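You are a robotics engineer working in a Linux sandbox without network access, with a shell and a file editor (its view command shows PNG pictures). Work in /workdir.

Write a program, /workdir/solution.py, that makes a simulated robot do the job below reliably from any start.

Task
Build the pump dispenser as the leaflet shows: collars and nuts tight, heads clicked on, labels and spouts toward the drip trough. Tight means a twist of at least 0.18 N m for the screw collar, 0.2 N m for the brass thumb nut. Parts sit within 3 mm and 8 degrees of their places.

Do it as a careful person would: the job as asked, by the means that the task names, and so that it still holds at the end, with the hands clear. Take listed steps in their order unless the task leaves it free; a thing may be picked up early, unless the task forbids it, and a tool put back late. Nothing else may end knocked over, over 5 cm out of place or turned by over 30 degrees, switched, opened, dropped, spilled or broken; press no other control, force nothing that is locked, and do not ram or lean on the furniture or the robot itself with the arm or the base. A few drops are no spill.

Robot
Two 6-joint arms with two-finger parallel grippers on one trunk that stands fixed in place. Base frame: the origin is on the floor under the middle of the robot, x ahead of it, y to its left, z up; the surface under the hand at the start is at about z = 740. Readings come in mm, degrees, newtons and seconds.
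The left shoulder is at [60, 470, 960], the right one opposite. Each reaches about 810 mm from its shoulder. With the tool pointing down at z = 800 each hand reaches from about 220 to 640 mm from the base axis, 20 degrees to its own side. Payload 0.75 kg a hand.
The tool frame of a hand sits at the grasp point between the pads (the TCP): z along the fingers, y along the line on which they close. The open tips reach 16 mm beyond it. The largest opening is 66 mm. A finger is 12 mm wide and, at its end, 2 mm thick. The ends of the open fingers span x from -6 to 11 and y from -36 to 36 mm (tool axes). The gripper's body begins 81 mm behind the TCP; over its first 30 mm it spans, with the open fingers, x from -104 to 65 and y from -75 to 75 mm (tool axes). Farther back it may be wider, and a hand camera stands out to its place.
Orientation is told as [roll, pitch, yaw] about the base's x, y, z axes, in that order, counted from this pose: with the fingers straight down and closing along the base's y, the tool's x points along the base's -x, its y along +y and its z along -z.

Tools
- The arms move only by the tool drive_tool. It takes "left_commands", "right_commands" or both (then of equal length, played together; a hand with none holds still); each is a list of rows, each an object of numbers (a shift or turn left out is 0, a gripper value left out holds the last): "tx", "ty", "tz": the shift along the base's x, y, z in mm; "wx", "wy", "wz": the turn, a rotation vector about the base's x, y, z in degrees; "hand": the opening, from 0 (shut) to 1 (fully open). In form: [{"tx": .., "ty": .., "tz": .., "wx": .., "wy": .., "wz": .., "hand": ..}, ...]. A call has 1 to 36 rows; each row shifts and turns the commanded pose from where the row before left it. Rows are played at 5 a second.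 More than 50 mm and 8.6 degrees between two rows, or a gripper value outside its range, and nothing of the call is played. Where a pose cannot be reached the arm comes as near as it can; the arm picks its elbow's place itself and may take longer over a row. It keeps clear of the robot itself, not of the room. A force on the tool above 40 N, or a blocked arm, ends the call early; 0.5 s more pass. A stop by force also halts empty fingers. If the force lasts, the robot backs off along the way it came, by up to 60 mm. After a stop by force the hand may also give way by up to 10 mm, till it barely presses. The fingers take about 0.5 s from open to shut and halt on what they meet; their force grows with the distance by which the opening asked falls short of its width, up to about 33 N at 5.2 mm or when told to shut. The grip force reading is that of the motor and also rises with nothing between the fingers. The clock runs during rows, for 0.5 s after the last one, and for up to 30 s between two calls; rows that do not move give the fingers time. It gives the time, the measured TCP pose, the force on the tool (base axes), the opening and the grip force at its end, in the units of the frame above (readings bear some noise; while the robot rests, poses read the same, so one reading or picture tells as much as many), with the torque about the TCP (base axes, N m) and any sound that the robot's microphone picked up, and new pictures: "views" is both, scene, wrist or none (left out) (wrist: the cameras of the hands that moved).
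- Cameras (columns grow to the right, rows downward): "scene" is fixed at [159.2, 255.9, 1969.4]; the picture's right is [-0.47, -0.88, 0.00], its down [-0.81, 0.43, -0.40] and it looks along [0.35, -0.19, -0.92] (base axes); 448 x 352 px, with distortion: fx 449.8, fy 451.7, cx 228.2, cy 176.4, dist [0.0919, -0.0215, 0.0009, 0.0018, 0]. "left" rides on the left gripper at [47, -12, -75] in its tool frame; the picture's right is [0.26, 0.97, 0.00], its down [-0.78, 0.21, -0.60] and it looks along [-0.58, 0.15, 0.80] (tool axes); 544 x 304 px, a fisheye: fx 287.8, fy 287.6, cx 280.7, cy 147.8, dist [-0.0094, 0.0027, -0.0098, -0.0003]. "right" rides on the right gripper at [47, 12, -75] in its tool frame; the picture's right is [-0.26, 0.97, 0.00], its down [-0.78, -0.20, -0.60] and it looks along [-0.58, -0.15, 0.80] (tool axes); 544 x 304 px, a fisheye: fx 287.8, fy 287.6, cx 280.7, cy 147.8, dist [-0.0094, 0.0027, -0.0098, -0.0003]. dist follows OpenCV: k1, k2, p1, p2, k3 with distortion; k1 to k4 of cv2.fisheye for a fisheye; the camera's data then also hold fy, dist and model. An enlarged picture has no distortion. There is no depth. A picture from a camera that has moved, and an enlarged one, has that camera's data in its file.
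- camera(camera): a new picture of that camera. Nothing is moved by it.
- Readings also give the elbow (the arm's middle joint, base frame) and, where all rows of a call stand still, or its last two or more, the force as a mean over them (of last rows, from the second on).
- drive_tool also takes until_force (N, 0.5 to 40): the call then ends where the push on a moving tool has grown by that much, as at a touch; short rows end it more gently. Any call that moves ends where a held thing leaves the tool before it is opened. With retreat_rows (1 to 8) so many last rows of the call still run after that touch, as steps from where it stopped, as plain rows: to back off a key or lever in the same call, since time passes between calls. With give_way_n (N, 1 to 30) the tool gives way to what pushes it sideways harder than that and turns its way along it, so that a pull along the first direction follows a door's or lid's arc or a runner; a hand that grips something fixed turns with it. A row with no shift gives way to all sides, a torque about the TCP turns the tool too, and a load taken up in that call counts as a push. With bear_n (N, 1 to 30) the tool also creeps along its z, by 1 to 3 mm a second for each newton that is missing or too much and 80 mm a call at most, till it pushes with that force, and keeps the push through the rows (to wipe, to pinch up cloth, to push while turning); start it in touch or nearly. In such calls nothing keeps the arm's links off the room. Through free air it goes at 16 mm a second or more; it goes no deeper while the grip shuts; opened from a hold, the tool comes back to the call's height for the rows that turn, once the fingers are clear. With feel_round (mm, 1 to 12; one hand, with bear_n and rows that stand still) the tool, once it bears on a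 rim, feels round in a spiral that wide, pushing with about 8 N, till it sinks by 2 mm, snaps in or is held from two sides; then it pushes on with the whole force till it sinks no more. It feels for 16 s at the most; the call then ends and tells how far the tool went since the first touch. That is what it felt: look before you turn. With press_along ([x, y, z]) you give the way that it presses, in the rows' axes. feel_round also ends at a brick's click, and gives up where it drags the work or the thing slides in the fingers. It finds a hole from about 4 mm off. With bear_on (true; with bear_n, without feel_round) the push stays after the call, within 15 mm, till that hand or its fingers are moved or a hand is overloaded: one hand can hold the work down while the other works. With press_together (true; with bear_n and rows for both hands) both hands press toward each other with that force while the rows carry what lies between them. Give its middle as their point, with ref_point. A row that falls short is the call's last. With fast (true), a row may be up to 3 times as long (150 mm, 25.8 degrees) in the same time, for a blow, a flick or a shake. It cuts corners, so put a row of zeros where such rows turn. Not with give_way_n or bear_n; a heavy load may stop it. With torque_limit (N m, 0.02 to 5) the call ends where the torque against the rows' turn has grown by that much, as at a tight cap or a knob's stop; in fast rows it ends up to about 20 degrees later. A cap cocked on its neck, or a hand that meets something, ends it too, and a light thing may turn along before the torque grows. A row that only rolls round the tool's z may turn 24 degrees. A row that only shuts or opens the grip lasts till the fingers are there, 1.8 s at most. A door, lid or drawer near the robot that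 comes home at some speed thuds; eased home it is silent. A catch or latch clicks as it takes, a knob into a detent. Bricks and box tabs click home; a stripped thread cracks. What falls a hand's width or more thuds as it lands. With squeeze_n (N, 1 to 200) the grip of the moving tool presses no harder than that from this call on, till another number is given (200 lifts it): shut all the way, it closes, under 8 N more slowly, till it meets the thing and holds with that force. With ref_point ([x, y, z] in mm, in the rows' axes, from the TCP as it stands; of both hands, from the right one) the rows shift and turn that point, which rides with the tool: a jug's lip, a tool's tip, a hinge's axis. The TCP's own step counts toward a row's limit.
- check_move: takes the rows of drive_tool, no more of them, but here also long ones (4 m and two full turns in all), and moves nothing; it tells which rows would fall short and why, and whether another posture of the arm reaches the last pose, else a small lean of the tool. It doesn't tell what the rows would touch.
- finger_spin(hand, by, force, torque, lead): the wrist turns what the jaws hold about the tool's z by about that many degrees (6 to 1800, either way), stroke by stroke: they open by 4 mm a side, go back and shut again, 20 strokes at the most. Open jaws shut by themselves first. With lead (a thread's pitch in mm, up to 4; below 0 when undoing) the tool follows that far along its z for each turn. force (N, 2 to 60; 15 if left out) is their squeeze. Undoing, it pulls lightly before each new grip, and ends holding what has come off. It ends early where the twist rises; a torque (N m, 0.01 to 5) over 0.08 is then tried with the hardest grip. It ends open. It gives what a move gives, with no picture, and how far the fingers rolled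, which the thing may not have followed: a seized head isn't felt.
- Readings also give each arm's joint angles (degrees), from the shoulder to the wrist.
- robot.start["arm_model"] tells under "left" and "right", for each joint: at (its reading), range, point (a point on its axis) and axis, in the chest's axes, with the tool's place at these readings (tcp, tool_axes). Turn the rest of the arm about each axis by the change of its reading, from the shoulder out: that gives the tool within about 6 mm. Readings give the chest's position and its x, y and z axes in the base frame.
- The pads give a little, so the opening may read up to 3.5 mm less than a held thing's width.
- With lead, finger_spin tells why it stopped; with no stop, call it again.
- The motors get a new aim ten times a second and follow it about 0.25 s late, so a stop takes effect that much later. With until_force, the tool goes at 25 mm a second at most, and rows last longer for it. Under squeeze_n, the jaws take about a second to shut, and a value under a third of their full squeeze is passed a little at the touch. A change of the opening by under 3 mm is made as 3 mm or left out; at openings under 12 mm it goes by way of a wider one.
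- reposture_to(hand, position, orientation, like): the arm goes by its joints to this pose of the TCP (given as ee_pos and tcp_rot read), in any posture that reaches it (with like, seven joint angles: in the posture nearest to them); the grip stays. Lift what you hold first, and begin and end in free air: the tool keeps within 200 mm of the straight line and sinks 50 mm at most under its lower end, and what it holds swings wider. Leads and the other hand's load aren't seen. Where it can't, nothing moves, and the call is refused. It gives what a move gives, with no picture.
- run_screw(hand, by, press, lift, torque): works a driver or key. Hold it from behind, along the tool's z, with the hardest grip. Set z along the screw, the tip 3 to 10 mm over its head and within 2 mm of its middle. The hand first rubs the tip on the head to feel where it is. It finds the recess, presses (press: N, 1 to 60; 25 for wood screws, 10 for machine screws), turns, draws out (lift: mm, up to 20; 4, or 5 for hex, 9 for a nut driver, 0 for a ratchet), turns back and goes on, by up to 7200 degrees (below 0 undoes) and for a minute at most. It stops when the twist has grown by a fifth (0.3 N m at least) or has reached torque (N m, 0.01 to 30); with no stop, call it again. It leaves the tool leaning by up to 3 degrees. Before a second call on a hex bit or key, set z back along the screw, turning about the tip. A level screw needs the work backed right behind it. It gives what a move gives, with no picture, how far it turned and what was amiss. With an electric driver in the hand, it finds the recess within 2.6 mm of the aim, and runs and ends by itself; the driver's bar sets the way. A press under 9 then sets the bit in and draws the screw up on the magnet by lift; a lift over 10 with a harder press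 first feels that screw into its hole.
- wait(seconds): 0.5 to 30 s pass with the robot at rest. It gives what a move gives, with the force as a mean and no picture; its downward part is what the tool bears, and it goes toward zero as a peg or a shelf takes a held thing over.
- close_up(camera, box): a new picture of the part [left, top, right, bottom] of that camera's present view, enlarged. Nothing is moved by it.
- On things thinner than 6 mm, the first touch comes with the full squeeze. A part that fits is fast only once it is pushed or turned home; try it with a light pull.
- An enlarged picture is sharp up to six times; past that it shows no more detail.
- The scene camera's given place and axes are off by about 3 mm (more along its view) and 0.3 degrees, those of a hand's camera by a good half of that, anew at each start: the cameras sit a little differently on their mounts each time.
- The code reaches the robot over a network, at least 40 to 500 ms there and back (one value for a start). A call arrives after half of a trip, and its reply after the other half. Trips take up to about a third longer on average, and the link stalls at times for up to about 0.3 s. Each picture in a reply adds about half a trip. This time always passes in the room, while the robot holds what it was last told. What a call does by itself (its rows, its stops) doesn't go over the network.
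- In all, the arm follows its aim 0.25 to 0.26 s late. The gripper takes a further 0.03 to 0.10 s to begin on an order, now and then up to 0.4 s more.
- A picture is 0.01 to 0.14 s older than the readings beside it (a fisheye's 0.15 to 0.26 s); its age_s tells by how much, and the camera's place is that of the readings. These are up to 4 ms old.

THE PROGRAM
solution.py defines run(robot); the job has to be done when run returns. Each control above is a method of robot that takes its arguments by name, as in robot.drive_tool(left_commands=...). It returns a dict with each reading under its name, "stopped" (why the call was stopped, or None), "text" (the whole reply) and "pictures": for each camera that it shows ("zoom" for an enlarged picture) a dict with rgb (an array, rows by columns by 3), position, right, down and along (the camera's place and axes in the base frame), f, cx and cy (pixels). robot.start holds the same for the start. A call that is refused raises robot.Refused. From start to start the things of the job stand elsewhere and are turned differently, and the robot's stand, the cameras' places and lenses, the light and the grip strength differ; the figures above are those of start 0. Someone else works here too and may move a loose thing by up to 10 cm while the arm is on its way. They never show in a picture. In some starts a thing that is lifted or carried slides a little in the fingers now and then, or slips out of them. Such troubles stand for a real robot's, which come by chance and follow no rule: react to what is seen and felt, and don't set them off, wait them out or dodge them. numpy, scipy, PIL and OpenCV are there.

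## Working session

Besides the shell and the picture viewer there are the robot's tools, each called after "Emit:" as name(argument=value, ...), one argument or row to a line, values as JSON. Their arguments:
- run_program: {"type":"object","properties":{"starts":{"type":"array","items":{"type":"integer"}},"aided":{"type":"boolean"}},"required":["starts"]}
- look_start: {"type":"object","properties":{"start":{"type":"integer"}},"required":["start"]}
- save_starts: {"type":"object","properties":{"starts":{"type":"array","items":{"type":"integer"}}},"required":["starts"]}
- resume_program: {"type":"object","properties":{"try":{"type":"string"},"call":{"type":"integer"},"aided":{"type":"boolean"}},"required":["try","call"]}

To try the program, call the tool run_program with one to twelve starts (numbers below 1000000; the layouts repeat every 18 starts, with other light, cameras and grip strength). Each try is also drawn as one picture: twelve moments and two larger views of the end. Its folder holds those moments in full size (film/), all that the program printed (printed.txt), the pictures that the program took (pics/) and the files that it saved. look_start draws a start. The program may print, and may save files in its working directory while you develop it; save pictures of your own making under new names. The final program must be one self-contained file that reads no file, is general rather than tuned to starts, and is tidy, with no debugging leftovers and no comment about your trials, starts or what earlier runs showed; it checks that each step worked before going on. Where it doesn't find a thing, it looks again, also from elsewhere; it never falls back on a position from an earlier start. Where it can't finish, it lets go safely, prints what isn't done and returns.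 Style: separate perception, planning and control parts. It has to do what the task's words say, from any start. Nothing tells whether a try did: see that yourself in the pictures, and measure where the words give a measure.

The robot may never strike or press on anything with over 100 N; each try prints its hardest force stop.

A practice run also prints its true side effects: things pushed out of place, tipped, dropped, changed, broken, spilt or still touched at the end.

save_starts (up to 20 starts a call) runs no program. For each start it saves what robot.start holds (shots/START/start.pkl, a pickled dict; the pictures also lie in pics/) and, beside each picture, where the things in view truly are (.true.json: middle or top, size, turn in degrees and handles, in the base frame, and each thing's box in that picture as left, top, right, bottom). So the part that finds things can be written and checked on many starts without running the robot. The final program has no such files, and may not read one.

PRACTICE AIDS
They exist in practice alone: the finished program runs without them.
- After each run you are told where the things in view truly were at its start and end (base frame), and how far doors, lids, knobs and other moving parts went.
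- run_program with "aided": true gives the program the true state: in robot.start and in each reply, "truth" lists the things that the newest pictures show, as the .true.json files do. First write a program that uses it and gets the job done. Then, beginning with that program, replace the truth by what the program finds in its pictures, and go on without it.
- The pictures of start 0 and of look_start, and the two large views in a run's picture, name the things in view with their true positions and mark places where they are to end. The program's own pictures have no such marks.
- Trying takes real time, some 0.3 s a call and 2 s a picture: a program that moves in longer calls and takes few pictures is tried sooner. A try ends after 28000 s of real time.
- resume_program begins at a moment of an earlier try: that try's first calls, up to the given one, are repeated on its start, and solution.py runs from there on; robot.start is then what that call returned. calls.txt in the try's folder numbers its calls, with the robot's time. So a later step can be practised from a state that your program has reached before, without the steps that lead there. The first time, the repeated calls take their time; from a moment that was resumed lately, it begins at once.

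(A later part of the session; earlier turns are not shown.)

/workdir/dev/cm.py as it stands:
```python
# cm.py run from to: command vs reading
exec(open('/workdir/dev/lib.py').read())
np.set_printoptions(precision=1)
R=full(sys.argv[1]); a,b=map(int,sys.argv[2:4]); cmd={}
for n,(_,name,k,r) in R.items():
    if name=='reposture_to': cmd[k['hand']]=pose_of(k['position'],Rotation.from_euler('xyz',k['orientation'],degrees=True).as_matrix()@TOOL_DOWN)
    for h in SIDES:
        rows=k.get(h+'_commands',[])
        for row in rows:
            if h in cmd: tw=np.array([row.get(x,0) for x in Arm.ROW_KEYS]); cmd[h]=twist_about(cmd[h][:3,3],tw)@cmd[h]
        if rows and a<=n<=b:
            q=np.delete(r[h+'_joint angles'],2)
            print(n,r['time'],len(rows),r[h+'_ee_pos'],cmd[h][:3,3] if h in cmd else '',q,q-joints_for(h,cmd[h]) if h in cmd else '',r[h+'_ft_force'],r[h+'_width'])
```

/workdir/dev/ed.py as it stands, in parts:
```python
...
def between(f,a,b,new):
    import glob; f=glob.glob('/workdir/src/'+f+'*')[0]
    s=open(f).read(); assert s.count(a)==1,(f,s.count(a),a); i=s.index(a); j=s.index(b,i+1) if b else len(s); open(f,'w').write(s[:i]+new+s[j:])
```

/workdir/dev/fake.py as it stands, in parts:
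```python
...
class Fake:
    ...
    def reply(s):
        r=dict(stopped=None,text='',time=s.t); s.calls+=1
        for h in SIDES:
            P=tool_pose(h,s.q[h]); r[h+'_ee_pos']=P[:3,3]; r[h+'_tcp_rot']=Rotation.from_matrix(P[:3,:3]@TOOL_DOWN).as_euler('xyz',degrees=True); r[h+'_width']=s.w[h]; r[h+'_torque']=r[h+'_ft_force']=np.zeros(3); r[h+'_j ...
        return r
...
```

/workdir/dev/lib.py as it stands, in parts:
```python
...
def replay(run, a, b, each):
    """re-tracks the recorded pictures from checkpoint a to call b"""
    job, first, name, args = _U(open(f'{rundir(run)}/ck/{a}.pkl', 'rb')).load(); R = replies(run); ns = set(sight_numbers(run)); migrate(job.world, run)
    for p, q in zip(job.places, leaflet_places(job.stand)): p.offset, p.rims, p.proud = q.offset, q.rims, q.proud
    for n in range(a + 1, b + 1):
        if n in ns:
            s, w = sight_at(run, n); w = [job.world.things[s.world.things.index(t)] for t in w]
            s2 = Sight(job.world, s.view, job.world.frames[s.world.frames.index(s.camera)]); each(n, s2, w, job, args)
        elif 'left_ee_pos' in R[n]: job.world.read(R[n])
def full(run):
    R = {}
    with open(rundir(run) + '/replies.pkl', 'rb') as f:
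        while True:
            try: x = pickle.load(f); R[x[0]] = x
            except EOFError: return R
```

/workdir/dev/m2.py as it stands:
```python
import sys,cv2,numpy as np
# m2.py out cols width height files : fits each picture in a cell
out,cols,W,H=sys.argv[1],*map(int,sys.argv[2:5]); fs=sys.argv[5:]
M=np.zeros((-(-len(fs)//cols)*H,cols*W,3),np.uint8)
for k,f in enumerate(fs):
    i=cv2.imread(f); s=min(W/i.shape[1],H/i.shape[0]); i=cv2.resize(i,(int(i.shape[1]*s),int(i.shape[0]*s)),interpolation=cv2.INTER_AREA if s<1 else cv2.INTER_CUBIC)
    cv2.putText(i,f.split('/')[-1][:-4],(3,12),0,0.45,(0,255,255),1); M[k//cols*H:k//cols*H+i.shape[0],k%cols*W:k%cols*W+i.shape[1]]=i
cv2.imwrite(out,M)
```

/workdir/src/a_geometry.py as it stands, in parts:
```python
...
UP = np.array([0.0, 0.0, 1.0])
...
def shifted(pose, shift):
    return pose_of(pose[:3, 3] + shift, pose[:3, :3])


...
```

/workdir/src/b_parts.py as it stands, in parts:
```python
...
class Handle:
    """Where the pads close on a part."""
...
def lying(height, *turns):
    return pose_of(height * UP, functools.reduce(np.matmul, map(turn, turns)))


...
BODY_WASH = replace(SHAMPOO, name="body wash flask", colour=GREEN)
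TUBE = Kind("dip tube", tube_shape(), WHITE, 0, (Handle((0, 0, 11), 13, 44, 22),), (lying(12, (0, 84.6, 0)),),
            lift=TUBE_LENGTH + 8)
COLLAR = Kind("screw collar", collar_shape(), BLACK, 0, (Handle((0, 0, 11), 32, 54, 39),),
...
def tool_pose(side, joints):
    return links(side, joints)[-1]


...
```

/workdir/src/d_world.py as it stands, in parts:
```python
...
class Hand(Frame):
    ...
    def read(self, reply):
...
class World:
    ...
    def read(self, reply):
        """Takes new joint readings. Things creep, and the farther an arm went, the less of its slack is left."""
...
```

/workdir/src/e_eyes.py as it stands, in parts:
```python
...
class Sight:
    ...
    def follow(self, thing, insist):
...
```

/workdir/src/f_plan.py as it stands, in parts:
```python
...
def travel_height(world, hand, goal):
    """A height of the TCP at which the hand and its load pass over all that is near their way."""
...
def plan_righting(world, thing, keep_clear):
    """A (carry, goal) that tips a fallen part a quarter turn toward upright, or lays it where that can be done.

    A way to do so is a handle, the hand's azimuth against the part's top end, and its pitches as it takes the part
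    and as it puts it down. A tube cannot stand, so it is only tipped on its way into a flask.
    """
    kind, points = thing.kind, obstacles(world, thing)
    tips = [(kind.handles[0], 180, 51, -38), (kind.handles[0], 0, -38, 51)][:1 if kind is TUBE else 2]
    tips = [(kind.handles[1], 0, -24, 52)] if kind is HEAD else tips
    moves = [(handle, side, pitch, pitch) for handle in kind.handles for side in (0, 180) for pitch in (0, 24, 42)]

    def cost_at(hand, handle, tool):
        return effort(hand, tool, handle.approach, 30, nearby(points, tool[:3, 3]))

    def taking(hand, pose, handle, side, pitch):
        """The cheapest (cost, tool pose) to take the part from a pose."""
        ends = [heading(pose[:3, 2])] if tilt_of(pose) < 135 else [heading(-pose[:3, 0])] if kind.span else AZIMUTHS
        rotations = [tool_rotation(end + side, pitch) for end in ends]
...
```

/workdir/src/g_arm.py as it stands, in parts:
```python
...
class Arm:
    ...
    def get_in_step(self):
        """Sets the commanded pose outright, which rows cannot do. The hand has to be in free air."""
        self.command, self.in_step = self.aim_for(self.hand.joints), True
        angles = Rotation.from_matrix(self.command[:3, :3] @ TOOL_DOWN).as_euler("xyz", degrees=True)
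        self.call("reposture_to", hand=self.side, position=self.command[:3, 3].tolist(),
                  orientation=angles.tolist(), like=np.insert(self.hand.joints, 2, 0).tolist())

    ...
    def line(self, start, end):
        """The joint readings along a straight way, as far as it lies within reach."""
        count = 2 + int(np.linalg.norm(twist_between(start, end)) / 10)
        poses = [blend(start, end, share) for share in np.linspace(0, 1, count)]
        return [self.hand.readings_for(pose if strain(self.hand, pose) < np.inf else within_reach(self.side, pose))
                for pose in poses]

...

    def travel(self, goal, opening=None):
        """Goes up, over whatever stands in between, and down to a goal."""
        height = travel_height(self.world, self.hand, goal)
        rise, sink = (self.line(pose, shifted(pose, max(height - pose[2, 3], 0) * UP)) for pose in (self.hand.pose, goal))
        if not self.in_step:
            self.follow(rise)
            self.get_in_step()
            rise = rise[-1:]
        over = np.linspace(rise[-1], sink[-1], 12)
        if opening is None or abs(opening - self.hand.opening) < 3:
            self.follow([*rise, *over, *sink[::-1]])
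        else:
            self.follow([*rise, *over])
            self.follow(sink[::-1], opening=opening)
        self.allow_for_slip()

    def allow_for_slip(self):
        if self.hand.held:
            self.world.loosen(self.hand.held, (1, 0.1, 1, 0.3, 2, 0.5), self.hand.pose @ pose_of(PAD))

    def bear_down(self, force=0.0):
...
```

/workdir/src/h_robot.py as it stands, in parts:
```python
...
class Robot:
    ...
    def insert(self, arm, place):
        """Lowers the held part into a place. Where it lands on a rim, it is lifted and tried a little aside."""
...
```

```bash
cd /workdir && cat > /tmp/a.py <<'E'
exec(open('/workdir/dev/lib.py').read())
np.set_printoptions(precision=1)
for d in sorted(glob.glob('/workdir/runs/03[34]*')):
    run=d.split('/')[-1]; R=full(run); last=None
    for n,(_,name,k,r) in R.items():
        if name=='reposture_to' and last and n>2:
            h=k['hand']; print(run,n,h[0],'dt %.1f'%(r['time']-last['time']),'before',np.subtract(last[h+'_ee_pos'],k['position']),np.subtract(last[h+'_tcp_rot'],k['orientation']),'after',np.subtract(r[h+'_ee_pos'],k['position']),np.subtract(r[h+'_tcp_rot'],k['orientation']),[l for l in r['text'].split('\n') if not l.startswith(('left','right','time','chest'))])
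        if 'left_ee_pos' in r: last=r
E
python /tmp/a.py; python dev/cm.py 034_start61 86 99
```

```text
033_start40 150 l dt 0.8 before [-2.7  3.5 -7.4] [0.2 1.6 0.2] after [-2.5  3.4 -7.4] [0.2 1.5 0.2] []
033_start40 214 l dt 0.8 before [-3.   1.3 -5. ] [-0.8  0.9 -0.1] after [-2.8  1.2 -4.9] [-0.8  0.8 -0. ] []
033_start43 82 r dt 0.9 before [ -3.2  -0.9 -17.9] [-1.3  1.8  0.6] after [ -3.6  -1.1 -18.4] [-1.5  1.9  0.7] ['stops so far: 1']
033_start43 97 r dt 0.9 before [ -1.4  -0.8 -16.6] [-0.9  1.6  0.3] after [ -1.1  -0.6 -19.1] [-0.9  1.6  0.3] ['stops so far: 2']
033_start43 105 r dt 0.9 before [ -2.4  -0.3 -17.2] [-1.6  1.3  0.6] after [ -2.6  -0.3 -17.1] [-1.7  1.3  0.6] ['stops so far: 3']
033_start43 131 r dt 0.9 before [ -1.3  -1.  -16.3] [-1.2  1.3  0.3] after [ -1.4  -1.1 -19.6] [-1.3  1.4  0.3] ['stops so far: 4']
033_start43 137 r dt 0.9 before [ -1.9  -1.5 -16.4] [-0.4  2.   0.2] after [ -2.1  -1.3 -16.2] [-0.3  2.   0.2] ['stops so far: 5']
033_start43 147 r dt 0.9 before [ -1.2  -2.  -18.5] [ 1.1  1.9 -0.5] after [ -1.   -1.7 -19.2] [ 1.   1.8 -0.6] ['stops so far: 6']
033_start48 509 l dt 0.9 before [  0.3   2.9 -12.9] [ 1.3  1.2 -0.5] after [  1.2   2.1 -13.6] [ 1.   1.  -0.1] []
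034_start54 247 l dt 0.8 before [ -1.6  -1.  -15. ] [-2.  -0.5 -1.3] after [ -1.5  -1.2 -13.3] [-1.8 -0.5 -1.1] []
034_start56 89 l dt 0.8 before [  0.2  -0.  -11.1] [-1.1  1.3  0. ] after [  0.1   0.1 -11.1] [-1.2  1.3  0. ] []
034_start56 182 l dt 0.9 before [  0.6   0.6 -15.7] [-1.7 -1.3 -0.7] after [  0.5   0.6 -15.6] [-1.8 -1.3 -0.7] []
034_start56 197 l dt 0.8 before [ -1.1   0.6 -16.1] [ 1.1 -1.3  0.3] after [ -0.6   0.7 -17.6] [ 1.  -1.3  0.4] []
034_start56 463 l dt 0.8 before [ -0.6   1.6 -15.1] [ 1.5 -1.  -0.3] after [ -0.5   0.8 -15.6] [ 1.4 -0.8 -0.1] []
034_start60 152 l dt 1.4 before [ -2.5  -1.  -13.6] [-0.8  1.5  0.1] after [ -2.3  -1.1 -12.9] [-0.7  1.4  0.1] []
034_start60 343 r dt 1.2 before [-5.  -3.7 -8.2] [0.1 1.4 0. ] after [-4.6 -3.3 -8.3] [0.  1.3 0. ] []
034_start60 376 r dt 1.3 before [ -4.1  -3.5 -14.3] [-0.9  1.6  0.1] after [ -3.1  -3.2 -14. ] [-0.9  1.3  0.1] []
034_start60 700 l dt 1.3 before [ -1.1   2.5 -14.1] [ 1.3  1.3 -0. ] after [ -1.3   2.8 -13.9] [ 1.4  1.4 -0. ] []
034_start60 717 l dt 1.2 before [ -0.7   0.8 -14.5] [-0.3  1.7  0.1] after [ -1.    0.9 -14.1] [-0.4  1.7  0.1] []
034_start60 904 r dt 1.3 before [ -6.2  -2.5 -21. ] [-0.7  2.2  0.2] after [ -5.7  -2.3 -20.8] [-0.7  2.   0.3] []
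034_start60 923 r dt 1.4 before [ -0.9  -0.8 -18.7] [-0.1  2.2  0. ] after [ -0.4  -0.3 -20.1] [-0.1  2.   0. ] []
034_start61 46 l dt 0.8 before [-3.3  1.3 -9.4] [ 0.3  1.7 -0.2] after [-3.1  1.1 -9.3] [ 0.2  1.6 -0.2] []
034_start61 92 l dt 0.9 before [ -1.1   1.1 -19.5] [ 0.3  2.  -0. ] after [ -1.9   0.8 -17.1] [ 0.1  2.1 -0. ] []
034_start61 167 r dt 0.8 before [ -1.9  -1.3 -16.3] [-1.3  1.4  0. ] after [ -2.3  -1.5 -16. ] [-1.4  1.4  0. ] ['stops so far: 1, the hardest at 40 N']
034_start61 195 r dt 0.8 before [ -1.7  -1.6 -15.1] [-1.2  1.4  0. ] after [ -1.   -0.8 -14.1] [-1.   1.2  0.1] ['stops so far: 2, the hardest at 45 N']
034_start61 766 r dt 0.9 before [-5.1  0.  -8.5] [ 0.2  1.3 -0. ] after [-5.1 -0.2 -8.2] [0.2 1.4 0.1] ['stops so far: 2, the hardest at 45 N']
034_start63 76 l dt 0.8 before [ -2.7   2.  -10.3] [-0.6  1.4 -0.3] after [ -2.7   2.  -10.3] [-0.6  1.4 -0.2] []
034_start63 220 l dt 0.9 before [-3.5 -0.1 -7.2] [-1.2  0.6  0. ] after [-3.2  0.3 -6.7] [-1.   0.6 -0.1] []
034_start63 263 l dt 0.8 before [  0.1  -0.1 -12.7] [ 0.3  1.6 -0.1] after [ -0.8  -0.3 -12.8] [ 0.3  1.9 -0.2] []
034_start63 279 l dt 0.9 before [  1.4   0.  -14.1] [0.  1.6 0. ] after [  0.7   0.  -14. ] [0.  1.8 0. ] []
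034_start63 368 r dt 0.8 before [ -4.   -4.7 -16.8] [0.5 1.9 0.1] after [ -4.   -4.7 -16.8] [0.5 1.9 0.1] []
034_start63 385 r dt 0.9 before [ -3.4  -5.6 -16.4] [1.1 1.7 0.1] after [ -3.3  -5.7 -16.3] [1.  1.7 0.1] []
034_start63 886 r dt 0.9 before [ -3.5  -6.2 -16.5] [-0.5  1.9  0.1] after [ -4.   -6.1 -16.4] [-0.4  1.9 -0. ] []
034_start63 920 r dt 0.8 before [ -2.9  -5.8 -17.6] [ 1.9  0.8 -0.4] after [ -2.5  -5.5 -17.5] [ 1.8  0.7 -0.4] []
034_start64 45 l dt 0.8 before [-2.8  2.9 -8.8] [ 0.5  1.4 -0.1] after [-2.1  2.1 -8.9] [ 0.4  1.1 -0.1] []
034_start64 232 l dt 0.9 before [ -0.8   0.4 -13.9] [0.4 1.5 0. ] after [ -0.8   0.4 -13.9] [0.4 1.5 0. ] []
034_start64 274 l dt 0.8 before [ -1.3   0.2 -15.5] [-0.1  1.9 -0.1] after [ -1.9   0.1 -16. ] [-0.1  2.1 -0.1] []
034_start64 347 r dt 0.8 before [ -0.7  -1.6 -15.7] [-1.3  1.4  0. ] after [ -0.7  -1.  -16.4] [-1.2  1.3  0. ] []
034_start64 394 r dt 0.8 before [ -3.3  -0.7 -13.3] [-1.8  0.1  0.7] after [ -2.5   0.2 -13.4] [-1.5  0.1  0.7] []
034_start64 638 r dt 0.8 before [ -1.3  -0.9 -19.3] [ 1.9  0.5 -0.1] after [ -1.1  -0.7 -17. ] [ 1.8  0.4 -0. ] []
87 136.8 1 [525.9, 92.9, 852.1] [530.2  90.  864.7] [39.3 49.6 52.1 -1.1 67.2  4.2] [ 0.   0.8  0.7 -0.1  0.2 -0. ] [-7.6, 6.8, -0.3] 23.0
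88 138.6 6 [524.9, 93.8, 873.9] [530.7  88.9 905.1] [39.3 48.5 49.8 -1.1 71.   4.2] [ 0.   2.1  1.4 -0.2 -0.2  0. ] [1.4, 0.0, -4.7] 23.0
89 140.1 4 [524.3, 92.7, 951.9] [527.4  91.8 967.6] [39.4 48.4 35.2 -0.8 86.   3.8] [ 0.1  0.7  1.5  0.1 -0.3  0.1] [-10.1, 8.3, -2.3] 32.0
90 141.1 1 [525.6, 92.0, 953.2] [527.4  91.8 967.6] [39.4 48.4 35.  -0.8 85.7  3.8] [ 0.1  0.7  1.3  0.1 -0.6  0.1] [7.2, -5.9, 2.7] 0.0
91 142.3 3 [525.9, 91.5, 958.5] [528.6  90.6 987.1] [39.4 48.5 33.9 -0.8 86.4  3.8] [ 0.2  1.9  1.7 -0.1 -0.4  0.2] [-1.6, 1.3, -4.7] 0.0
93 147.0 16 [363.0, 471.0, 1041.9] [ 361.   471.9 1048.1] [ -0.3 -10.5 105.1   0.1  85.4  -2.5] [ 0.2  1.2  0.  -0.1 -0.  -0.1] [5.4, -1.9, 1.8] 0.0
94 148.4 4 [361.9, 470.5, 1036.0] [ 362.2  468.6 1038.5] [  0.1  -9.8 105.6  -0.2  85.4  -1.7] [-0.3  0.3  0.3 -0.1 -0.2 -0.2] [-0.6, 1.5, 2.1] 65.9
96 155.8 13 [502.2, 198.8, 929.1] [504.7 192.9 938.3] [ 31.5  35.9  61.6   0.   83.4 -49.5] [-0.4  0.4  1.1 -0.1  0.3  0.3] [-9.3, 6.6, -0.9] 65.9
97 158.1 8 [503.4, 199.1, 823.5] [504.9 197.5 829.2] [ 31.5  42.2  71.2  -0.2  67.1 -49.7] [-0.   0.5  0.4 -0.1 -0.2  0.2] [1.0, -0.5, 2.3] 46.1
99 160.5 6 [502.5, 199.6, 802.2] [506.2 200.3 808.1] [ 31.5  44.2  71.9  -0.1  64.6 -49.7] [ 0.5  0.6  0.3 -0.4 -0.2 -0.1] [1.3, -0.8, 3.5] 46.1
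```

```bash
cd /workdir && python - <<'E'
import sys; sys.path.insert(0,'dev'); from ed import *
between('g','    def travel(self','    def allow_for_slip','''    def travel(self, goal, opening=None):
        if not self.in_step:
            self.pass_over(tool_pose(self.side, self.REST + (self.hand.joints[0], 15, -15, 0, 0, self.hand.joints[5])))
            self.get_in_step()
        self.pass_over(goal, opening)

    def pass_over(self, goal, opening=None):
        """Goes up, over whatever stands in between, and down to a goal."""
        height = travel_height(self.world, self.hand, goal)
        rise, sink = (self.line(pose, shifted(pose, max(height - pose[2, 3], 0) * UP))
                      for pose in (self.hand.pose, goal))
        over = np.linspace(rise[-1], sink[-1], 12)
        if opening is None or abs(opening - self.hand.opening) < 3:
            self.follow([*rise, *over, *sink[::-1]])
        else:
            self.follow([*rise, *over])
            self.follow(sink[::-1], opening=opening)
        self.allow_for_slip()

''')
sub('g',"which rows cannot do. The hand has to be in free air.","which rows cannot do. It takes free air and a well bent elbow.")
sub('f',"[(handle, side, pitch, pitch) for handle in kind.handles for side in (0, 180) for pitch in (0, 24, 42)]","[(kind.handles[-1], side, pitch, pitch) for side in (0, 180) for pitch in (0, 24, 42)]")
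sub('b','''(Handle((0, 0, 11), 13, 44, 22),), (lying(12, (0, 84.6, 0)),),
            lift=''','''(Handle((0, 0, 11), 13, 44, 22), Handle((0, 0, -20), 15, 30, 28)),
            (lying(12, (0, 84.6, 0)),), lift=''')
E
dev/inc 034_start54 3 | head -12; dev/inc 034_start56 4 | head -40; dev/inc 034_start64 4 | tail -32;  tail -20 runs/034_start64/log.txt | cut -c1-200
```

```text
 244   378   > drive_tool  heard: thud
 244   378 INJECTED DROP tube [463.0, 133.9, 1033.7]
 250   385   recall tube False 0.4
 250   385   find tube False [ 471.  134. 1017.] 6 1
 267   392   recall tube False 0.39
--
 267   392 SETBACK no dip tube can be taken to its place
 267   392 SETBACK no dip tube can be taken to its place
 267   392 SETBACK no dip tube can be taken to its place
 267   392 SETBACK no dip tube can be taken to its place
 267   392 SETBACK no dip tube can be taken to its place
 267   392 SETBACK no dip tube can be taken to its place
  86   154   > drive_tool  heard: thud
  86   154 INJECTED DROP shamp [398.5, 251.1, 1031.0]
  92   161   recall shamp False 0.3
  92   161   find shamp 0.82 [484. 288. 740.] -73 0
  94   166 PICK left shamp [484. 288. 740.] cost 0.3 tilt 0
 103   180 INSERT shamp ck
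--
 179   299   > drive_tool  heard: thud
 179   299 INJECTED DROP tube [626.3, 423.7, 1022.0]
 185   307   recall tube True 0.74
 185   307 PICK left tube [655. 430. 850.] cost 4.0 tilt 20
 194   325 INJECTED DROP tube [645.8, 435.4, 965.8]
 200   332   recall tube True 0.66
 200   332 PICK left tube [655. 371. 849.] cost 4.3 tilt 20
 209   350 INSERT tube ck
 223   370 DONE tube [-0.7  0.2  0.3 -0.1 -0.2  0. ]
--
 460   776   > drive_tool {'fast': True} heard: thud
 460   776 INJECTED DROP colla [365.2, 41.4, 945.3]
 466   784   recall colla False 0.28
 466   784   find colla False [368.  33. 923.] 63 0
 483   790   recall colla False 0.29
 483   790   find colla False [368.  33. 923.] 63 0
--
 552   948 SETBACK the screw collar cannot be found
  48    85 PICK left shamp [332. 147. 740.] cost 0.3 tilt 0
  63   110 SETDOWN [344.7 460.9] 
  63   110 PICK left condi [348. 283. 740.] cost 0.3 tilt 0
--
 229   372   > drive_tool  heard: thud
 229   372 INJECTED DROP tube [570.1, 434.9, 973.1]
 235   379   recall tube True 0.76
 235   379 PICK left tube [568. 433. 849.] cost 3.0 tilt 0
 244   399 INSERT tube ck
 260   419 DONE tube [-0.4  0.8  0.1 -0.4 -1.  -0. ]
--
 271   438 INJECTED DROP tube [591.9, 379.1, 969.6]
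 277   447   recall tube True 0.73
 277   447 PICK left tube [589. 376. 849.] cost 3.2 tilt 0
 286   467 INSERT tube ck
 306   492 DONE tube [-0.2 -0.  -1.4 -0.2 -0.5 -0. ]
--
 343   552 INJECTED DROP colla [391.1, -50.4, 809.0]
 350   565   find colla 0.87 [386. -54. 740.] 32 0
 351   565   find colla False [386. -54. 740.] 32 0
 351   565 PICK right colla [386. -54. 740.] cost 0.4 tilt 0
 366   590 SETDOWN [326.5 -19.6] 
--
 391   631 INJECTED DROP colla [486.5, -241.4, 941.6]
 397   638   find colla False [ 487. -245.  923.] 25 3
 412   638   find colla 0.85 [ 501. -267.  740.] 88 0
 414   644   find colla False [ 501. -267.  740.] 88 0
 414   644 PICK right colla [ 501. -267.  740.] cost 1.8 tilt 12
--
 635  1032 INJECTED DROP bar [678.9, -214.0, 790.8]
 636  1033 SETBACK the right arm stopped: injected
 644  1046 SETDOWN [311.6 -23.5] LOST
 642  1044   opening 41 41.2 0.0
 643  1046   move r 37 err [ 0.3 -1.5 -2.4 -0.   0.  -0.3]  
 644  1046   look 0.4s  bar 0.34 d0.3/0.2 | 
 644  1046 SETDOWN [311.6 -23.5] LOST
 644  1046 Traceback (most recent call last):
  File "solution.py", line 2649, in run
    if step: job.attempt(step) if hasattr(job, 'attempt') and not CFG.get('strict') else step()
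             ~~~~~~~~~~~^^^^^^
  File "solution.py", line 2484, in attempt
    return step()
  File "solution.py", line 2402, in fit
    self.fetch(place)
    ~~~~~~~~~~^^^^^^^
  File "solution.py", line 2378, in fetch
    carry = min((self.plan_fit(place, thing) for thing in parts), key=lambda carry: carry.cost)
ValueError: min() iterable argument is empty

 645  1051   move r 508 err [-1.6 -1.8  1.1  0.2 -0.4 -0.1]  
 646  1052   move r 5 err [ 0.2  0.2 -2.7 -0.2  0.3  0.1]  
 646  1052 END left [-1.5 -0.  -0.4  4.3  1.1  1.2  0.  -0.3  0.  -0.4  0.1 -0. ] right [ 0.4 -0.2 -0.  -1.7  0.6 -0.8  0.   0.4 -0.6 -1.  -0.  -0. ]
```

```bash
cd /workdir && cat dev/ov | head -30; dev/lg 034_start64 633 644 150; ls runs/034_start56/film | tail -4; rm -f view/a.png; python dev/m2.py view/a.png 3 620 480 runs/034_start54/ov/250.jpg runs/034_start54/ov/267.jpg runs/034_start56/ov/466.jpg runs/034_start56/ov/483.jpg runs/034_start64/ov/640.jpg runs/034_start64/ov/644.jpg; ls view/a.png
```

```text
#!/usr/bin/env python
# ov run cols W n.. : montage of overlays (nearest at or before call n); fN = film moment; pN = N-th last raw picture
import sys,glob,os,subprocess
d=sorted(glob.glob(f'/workdir/runs/{sys.argv[1]}*'))[-1]; o=sorted(glob.glob(d+'/ov/*.jpg'),key=lambda f:int(os.path.basename(f)[:-4])); fs=[]
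for a in sys.argv[4:]:
    if a[0]=='f': fs.append(sorted(glob.glob(d+'/film/*'))[int(a[1:])])
    elif a[0]=='p': fs.append(sorted(glob.glob(d+'/pics/*.png'))[-int(a[1:])])
    else: fs.append([f for f in o if int(os.path.basename(f)[:-4])<=int(a)][-1])
W=int(sys.argv[3]); os.path.exists('/workdir/view/a.png') and os.remove('/workdir/view/a.png'); subprocess.run(['python','/workdir/dev/m2.py','/workdir/view/a.png',sys.argv[2],str(W),str(W*304//544),*fs])
 633  1029   look 0.1s  bar 0.93 d0.2/0.1 | 
 634  1030   opening 0 200 31.0 33.2
 635  1032 INJECTED DROP bar [678.9, -214.0, 790.8]
 636  1033 SETBACK the right arm stopped: injected
 636  1033 RECOVER ck []
 637  1035   move r 166 err [ 8.5  3.  19.8  0.6 -1.4 -0.3]  
 639  1041   move r 452 err [-1.4  1.7 -0.3 -0.4  0.   0.2]  
 640  1041   look 0.2s  bar 0.50 d9.1/7.7 | 
 641  1043   move r 10 touch err [ 0.2  7.3 12.5  1.8 -0.7  0.2] [-5.5, -6.5, 13.8] tw 0.06
 642  1044   opening 41 41.2 0.0
 643  1046   move r 37 err [ 0.3 -1.5 -2.4 -0.   0.  -0.3]  
 644  1046   look 0.4s  bar 0.34 d0.3/0.2 | 
 644  1046 SETDOWN [311.6 -23.5] LOST
 644  1046 Traceback (most recent call last):
08_615s.png
09_720s.png
10_847s.png
11_952s.png
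view/a.png
```

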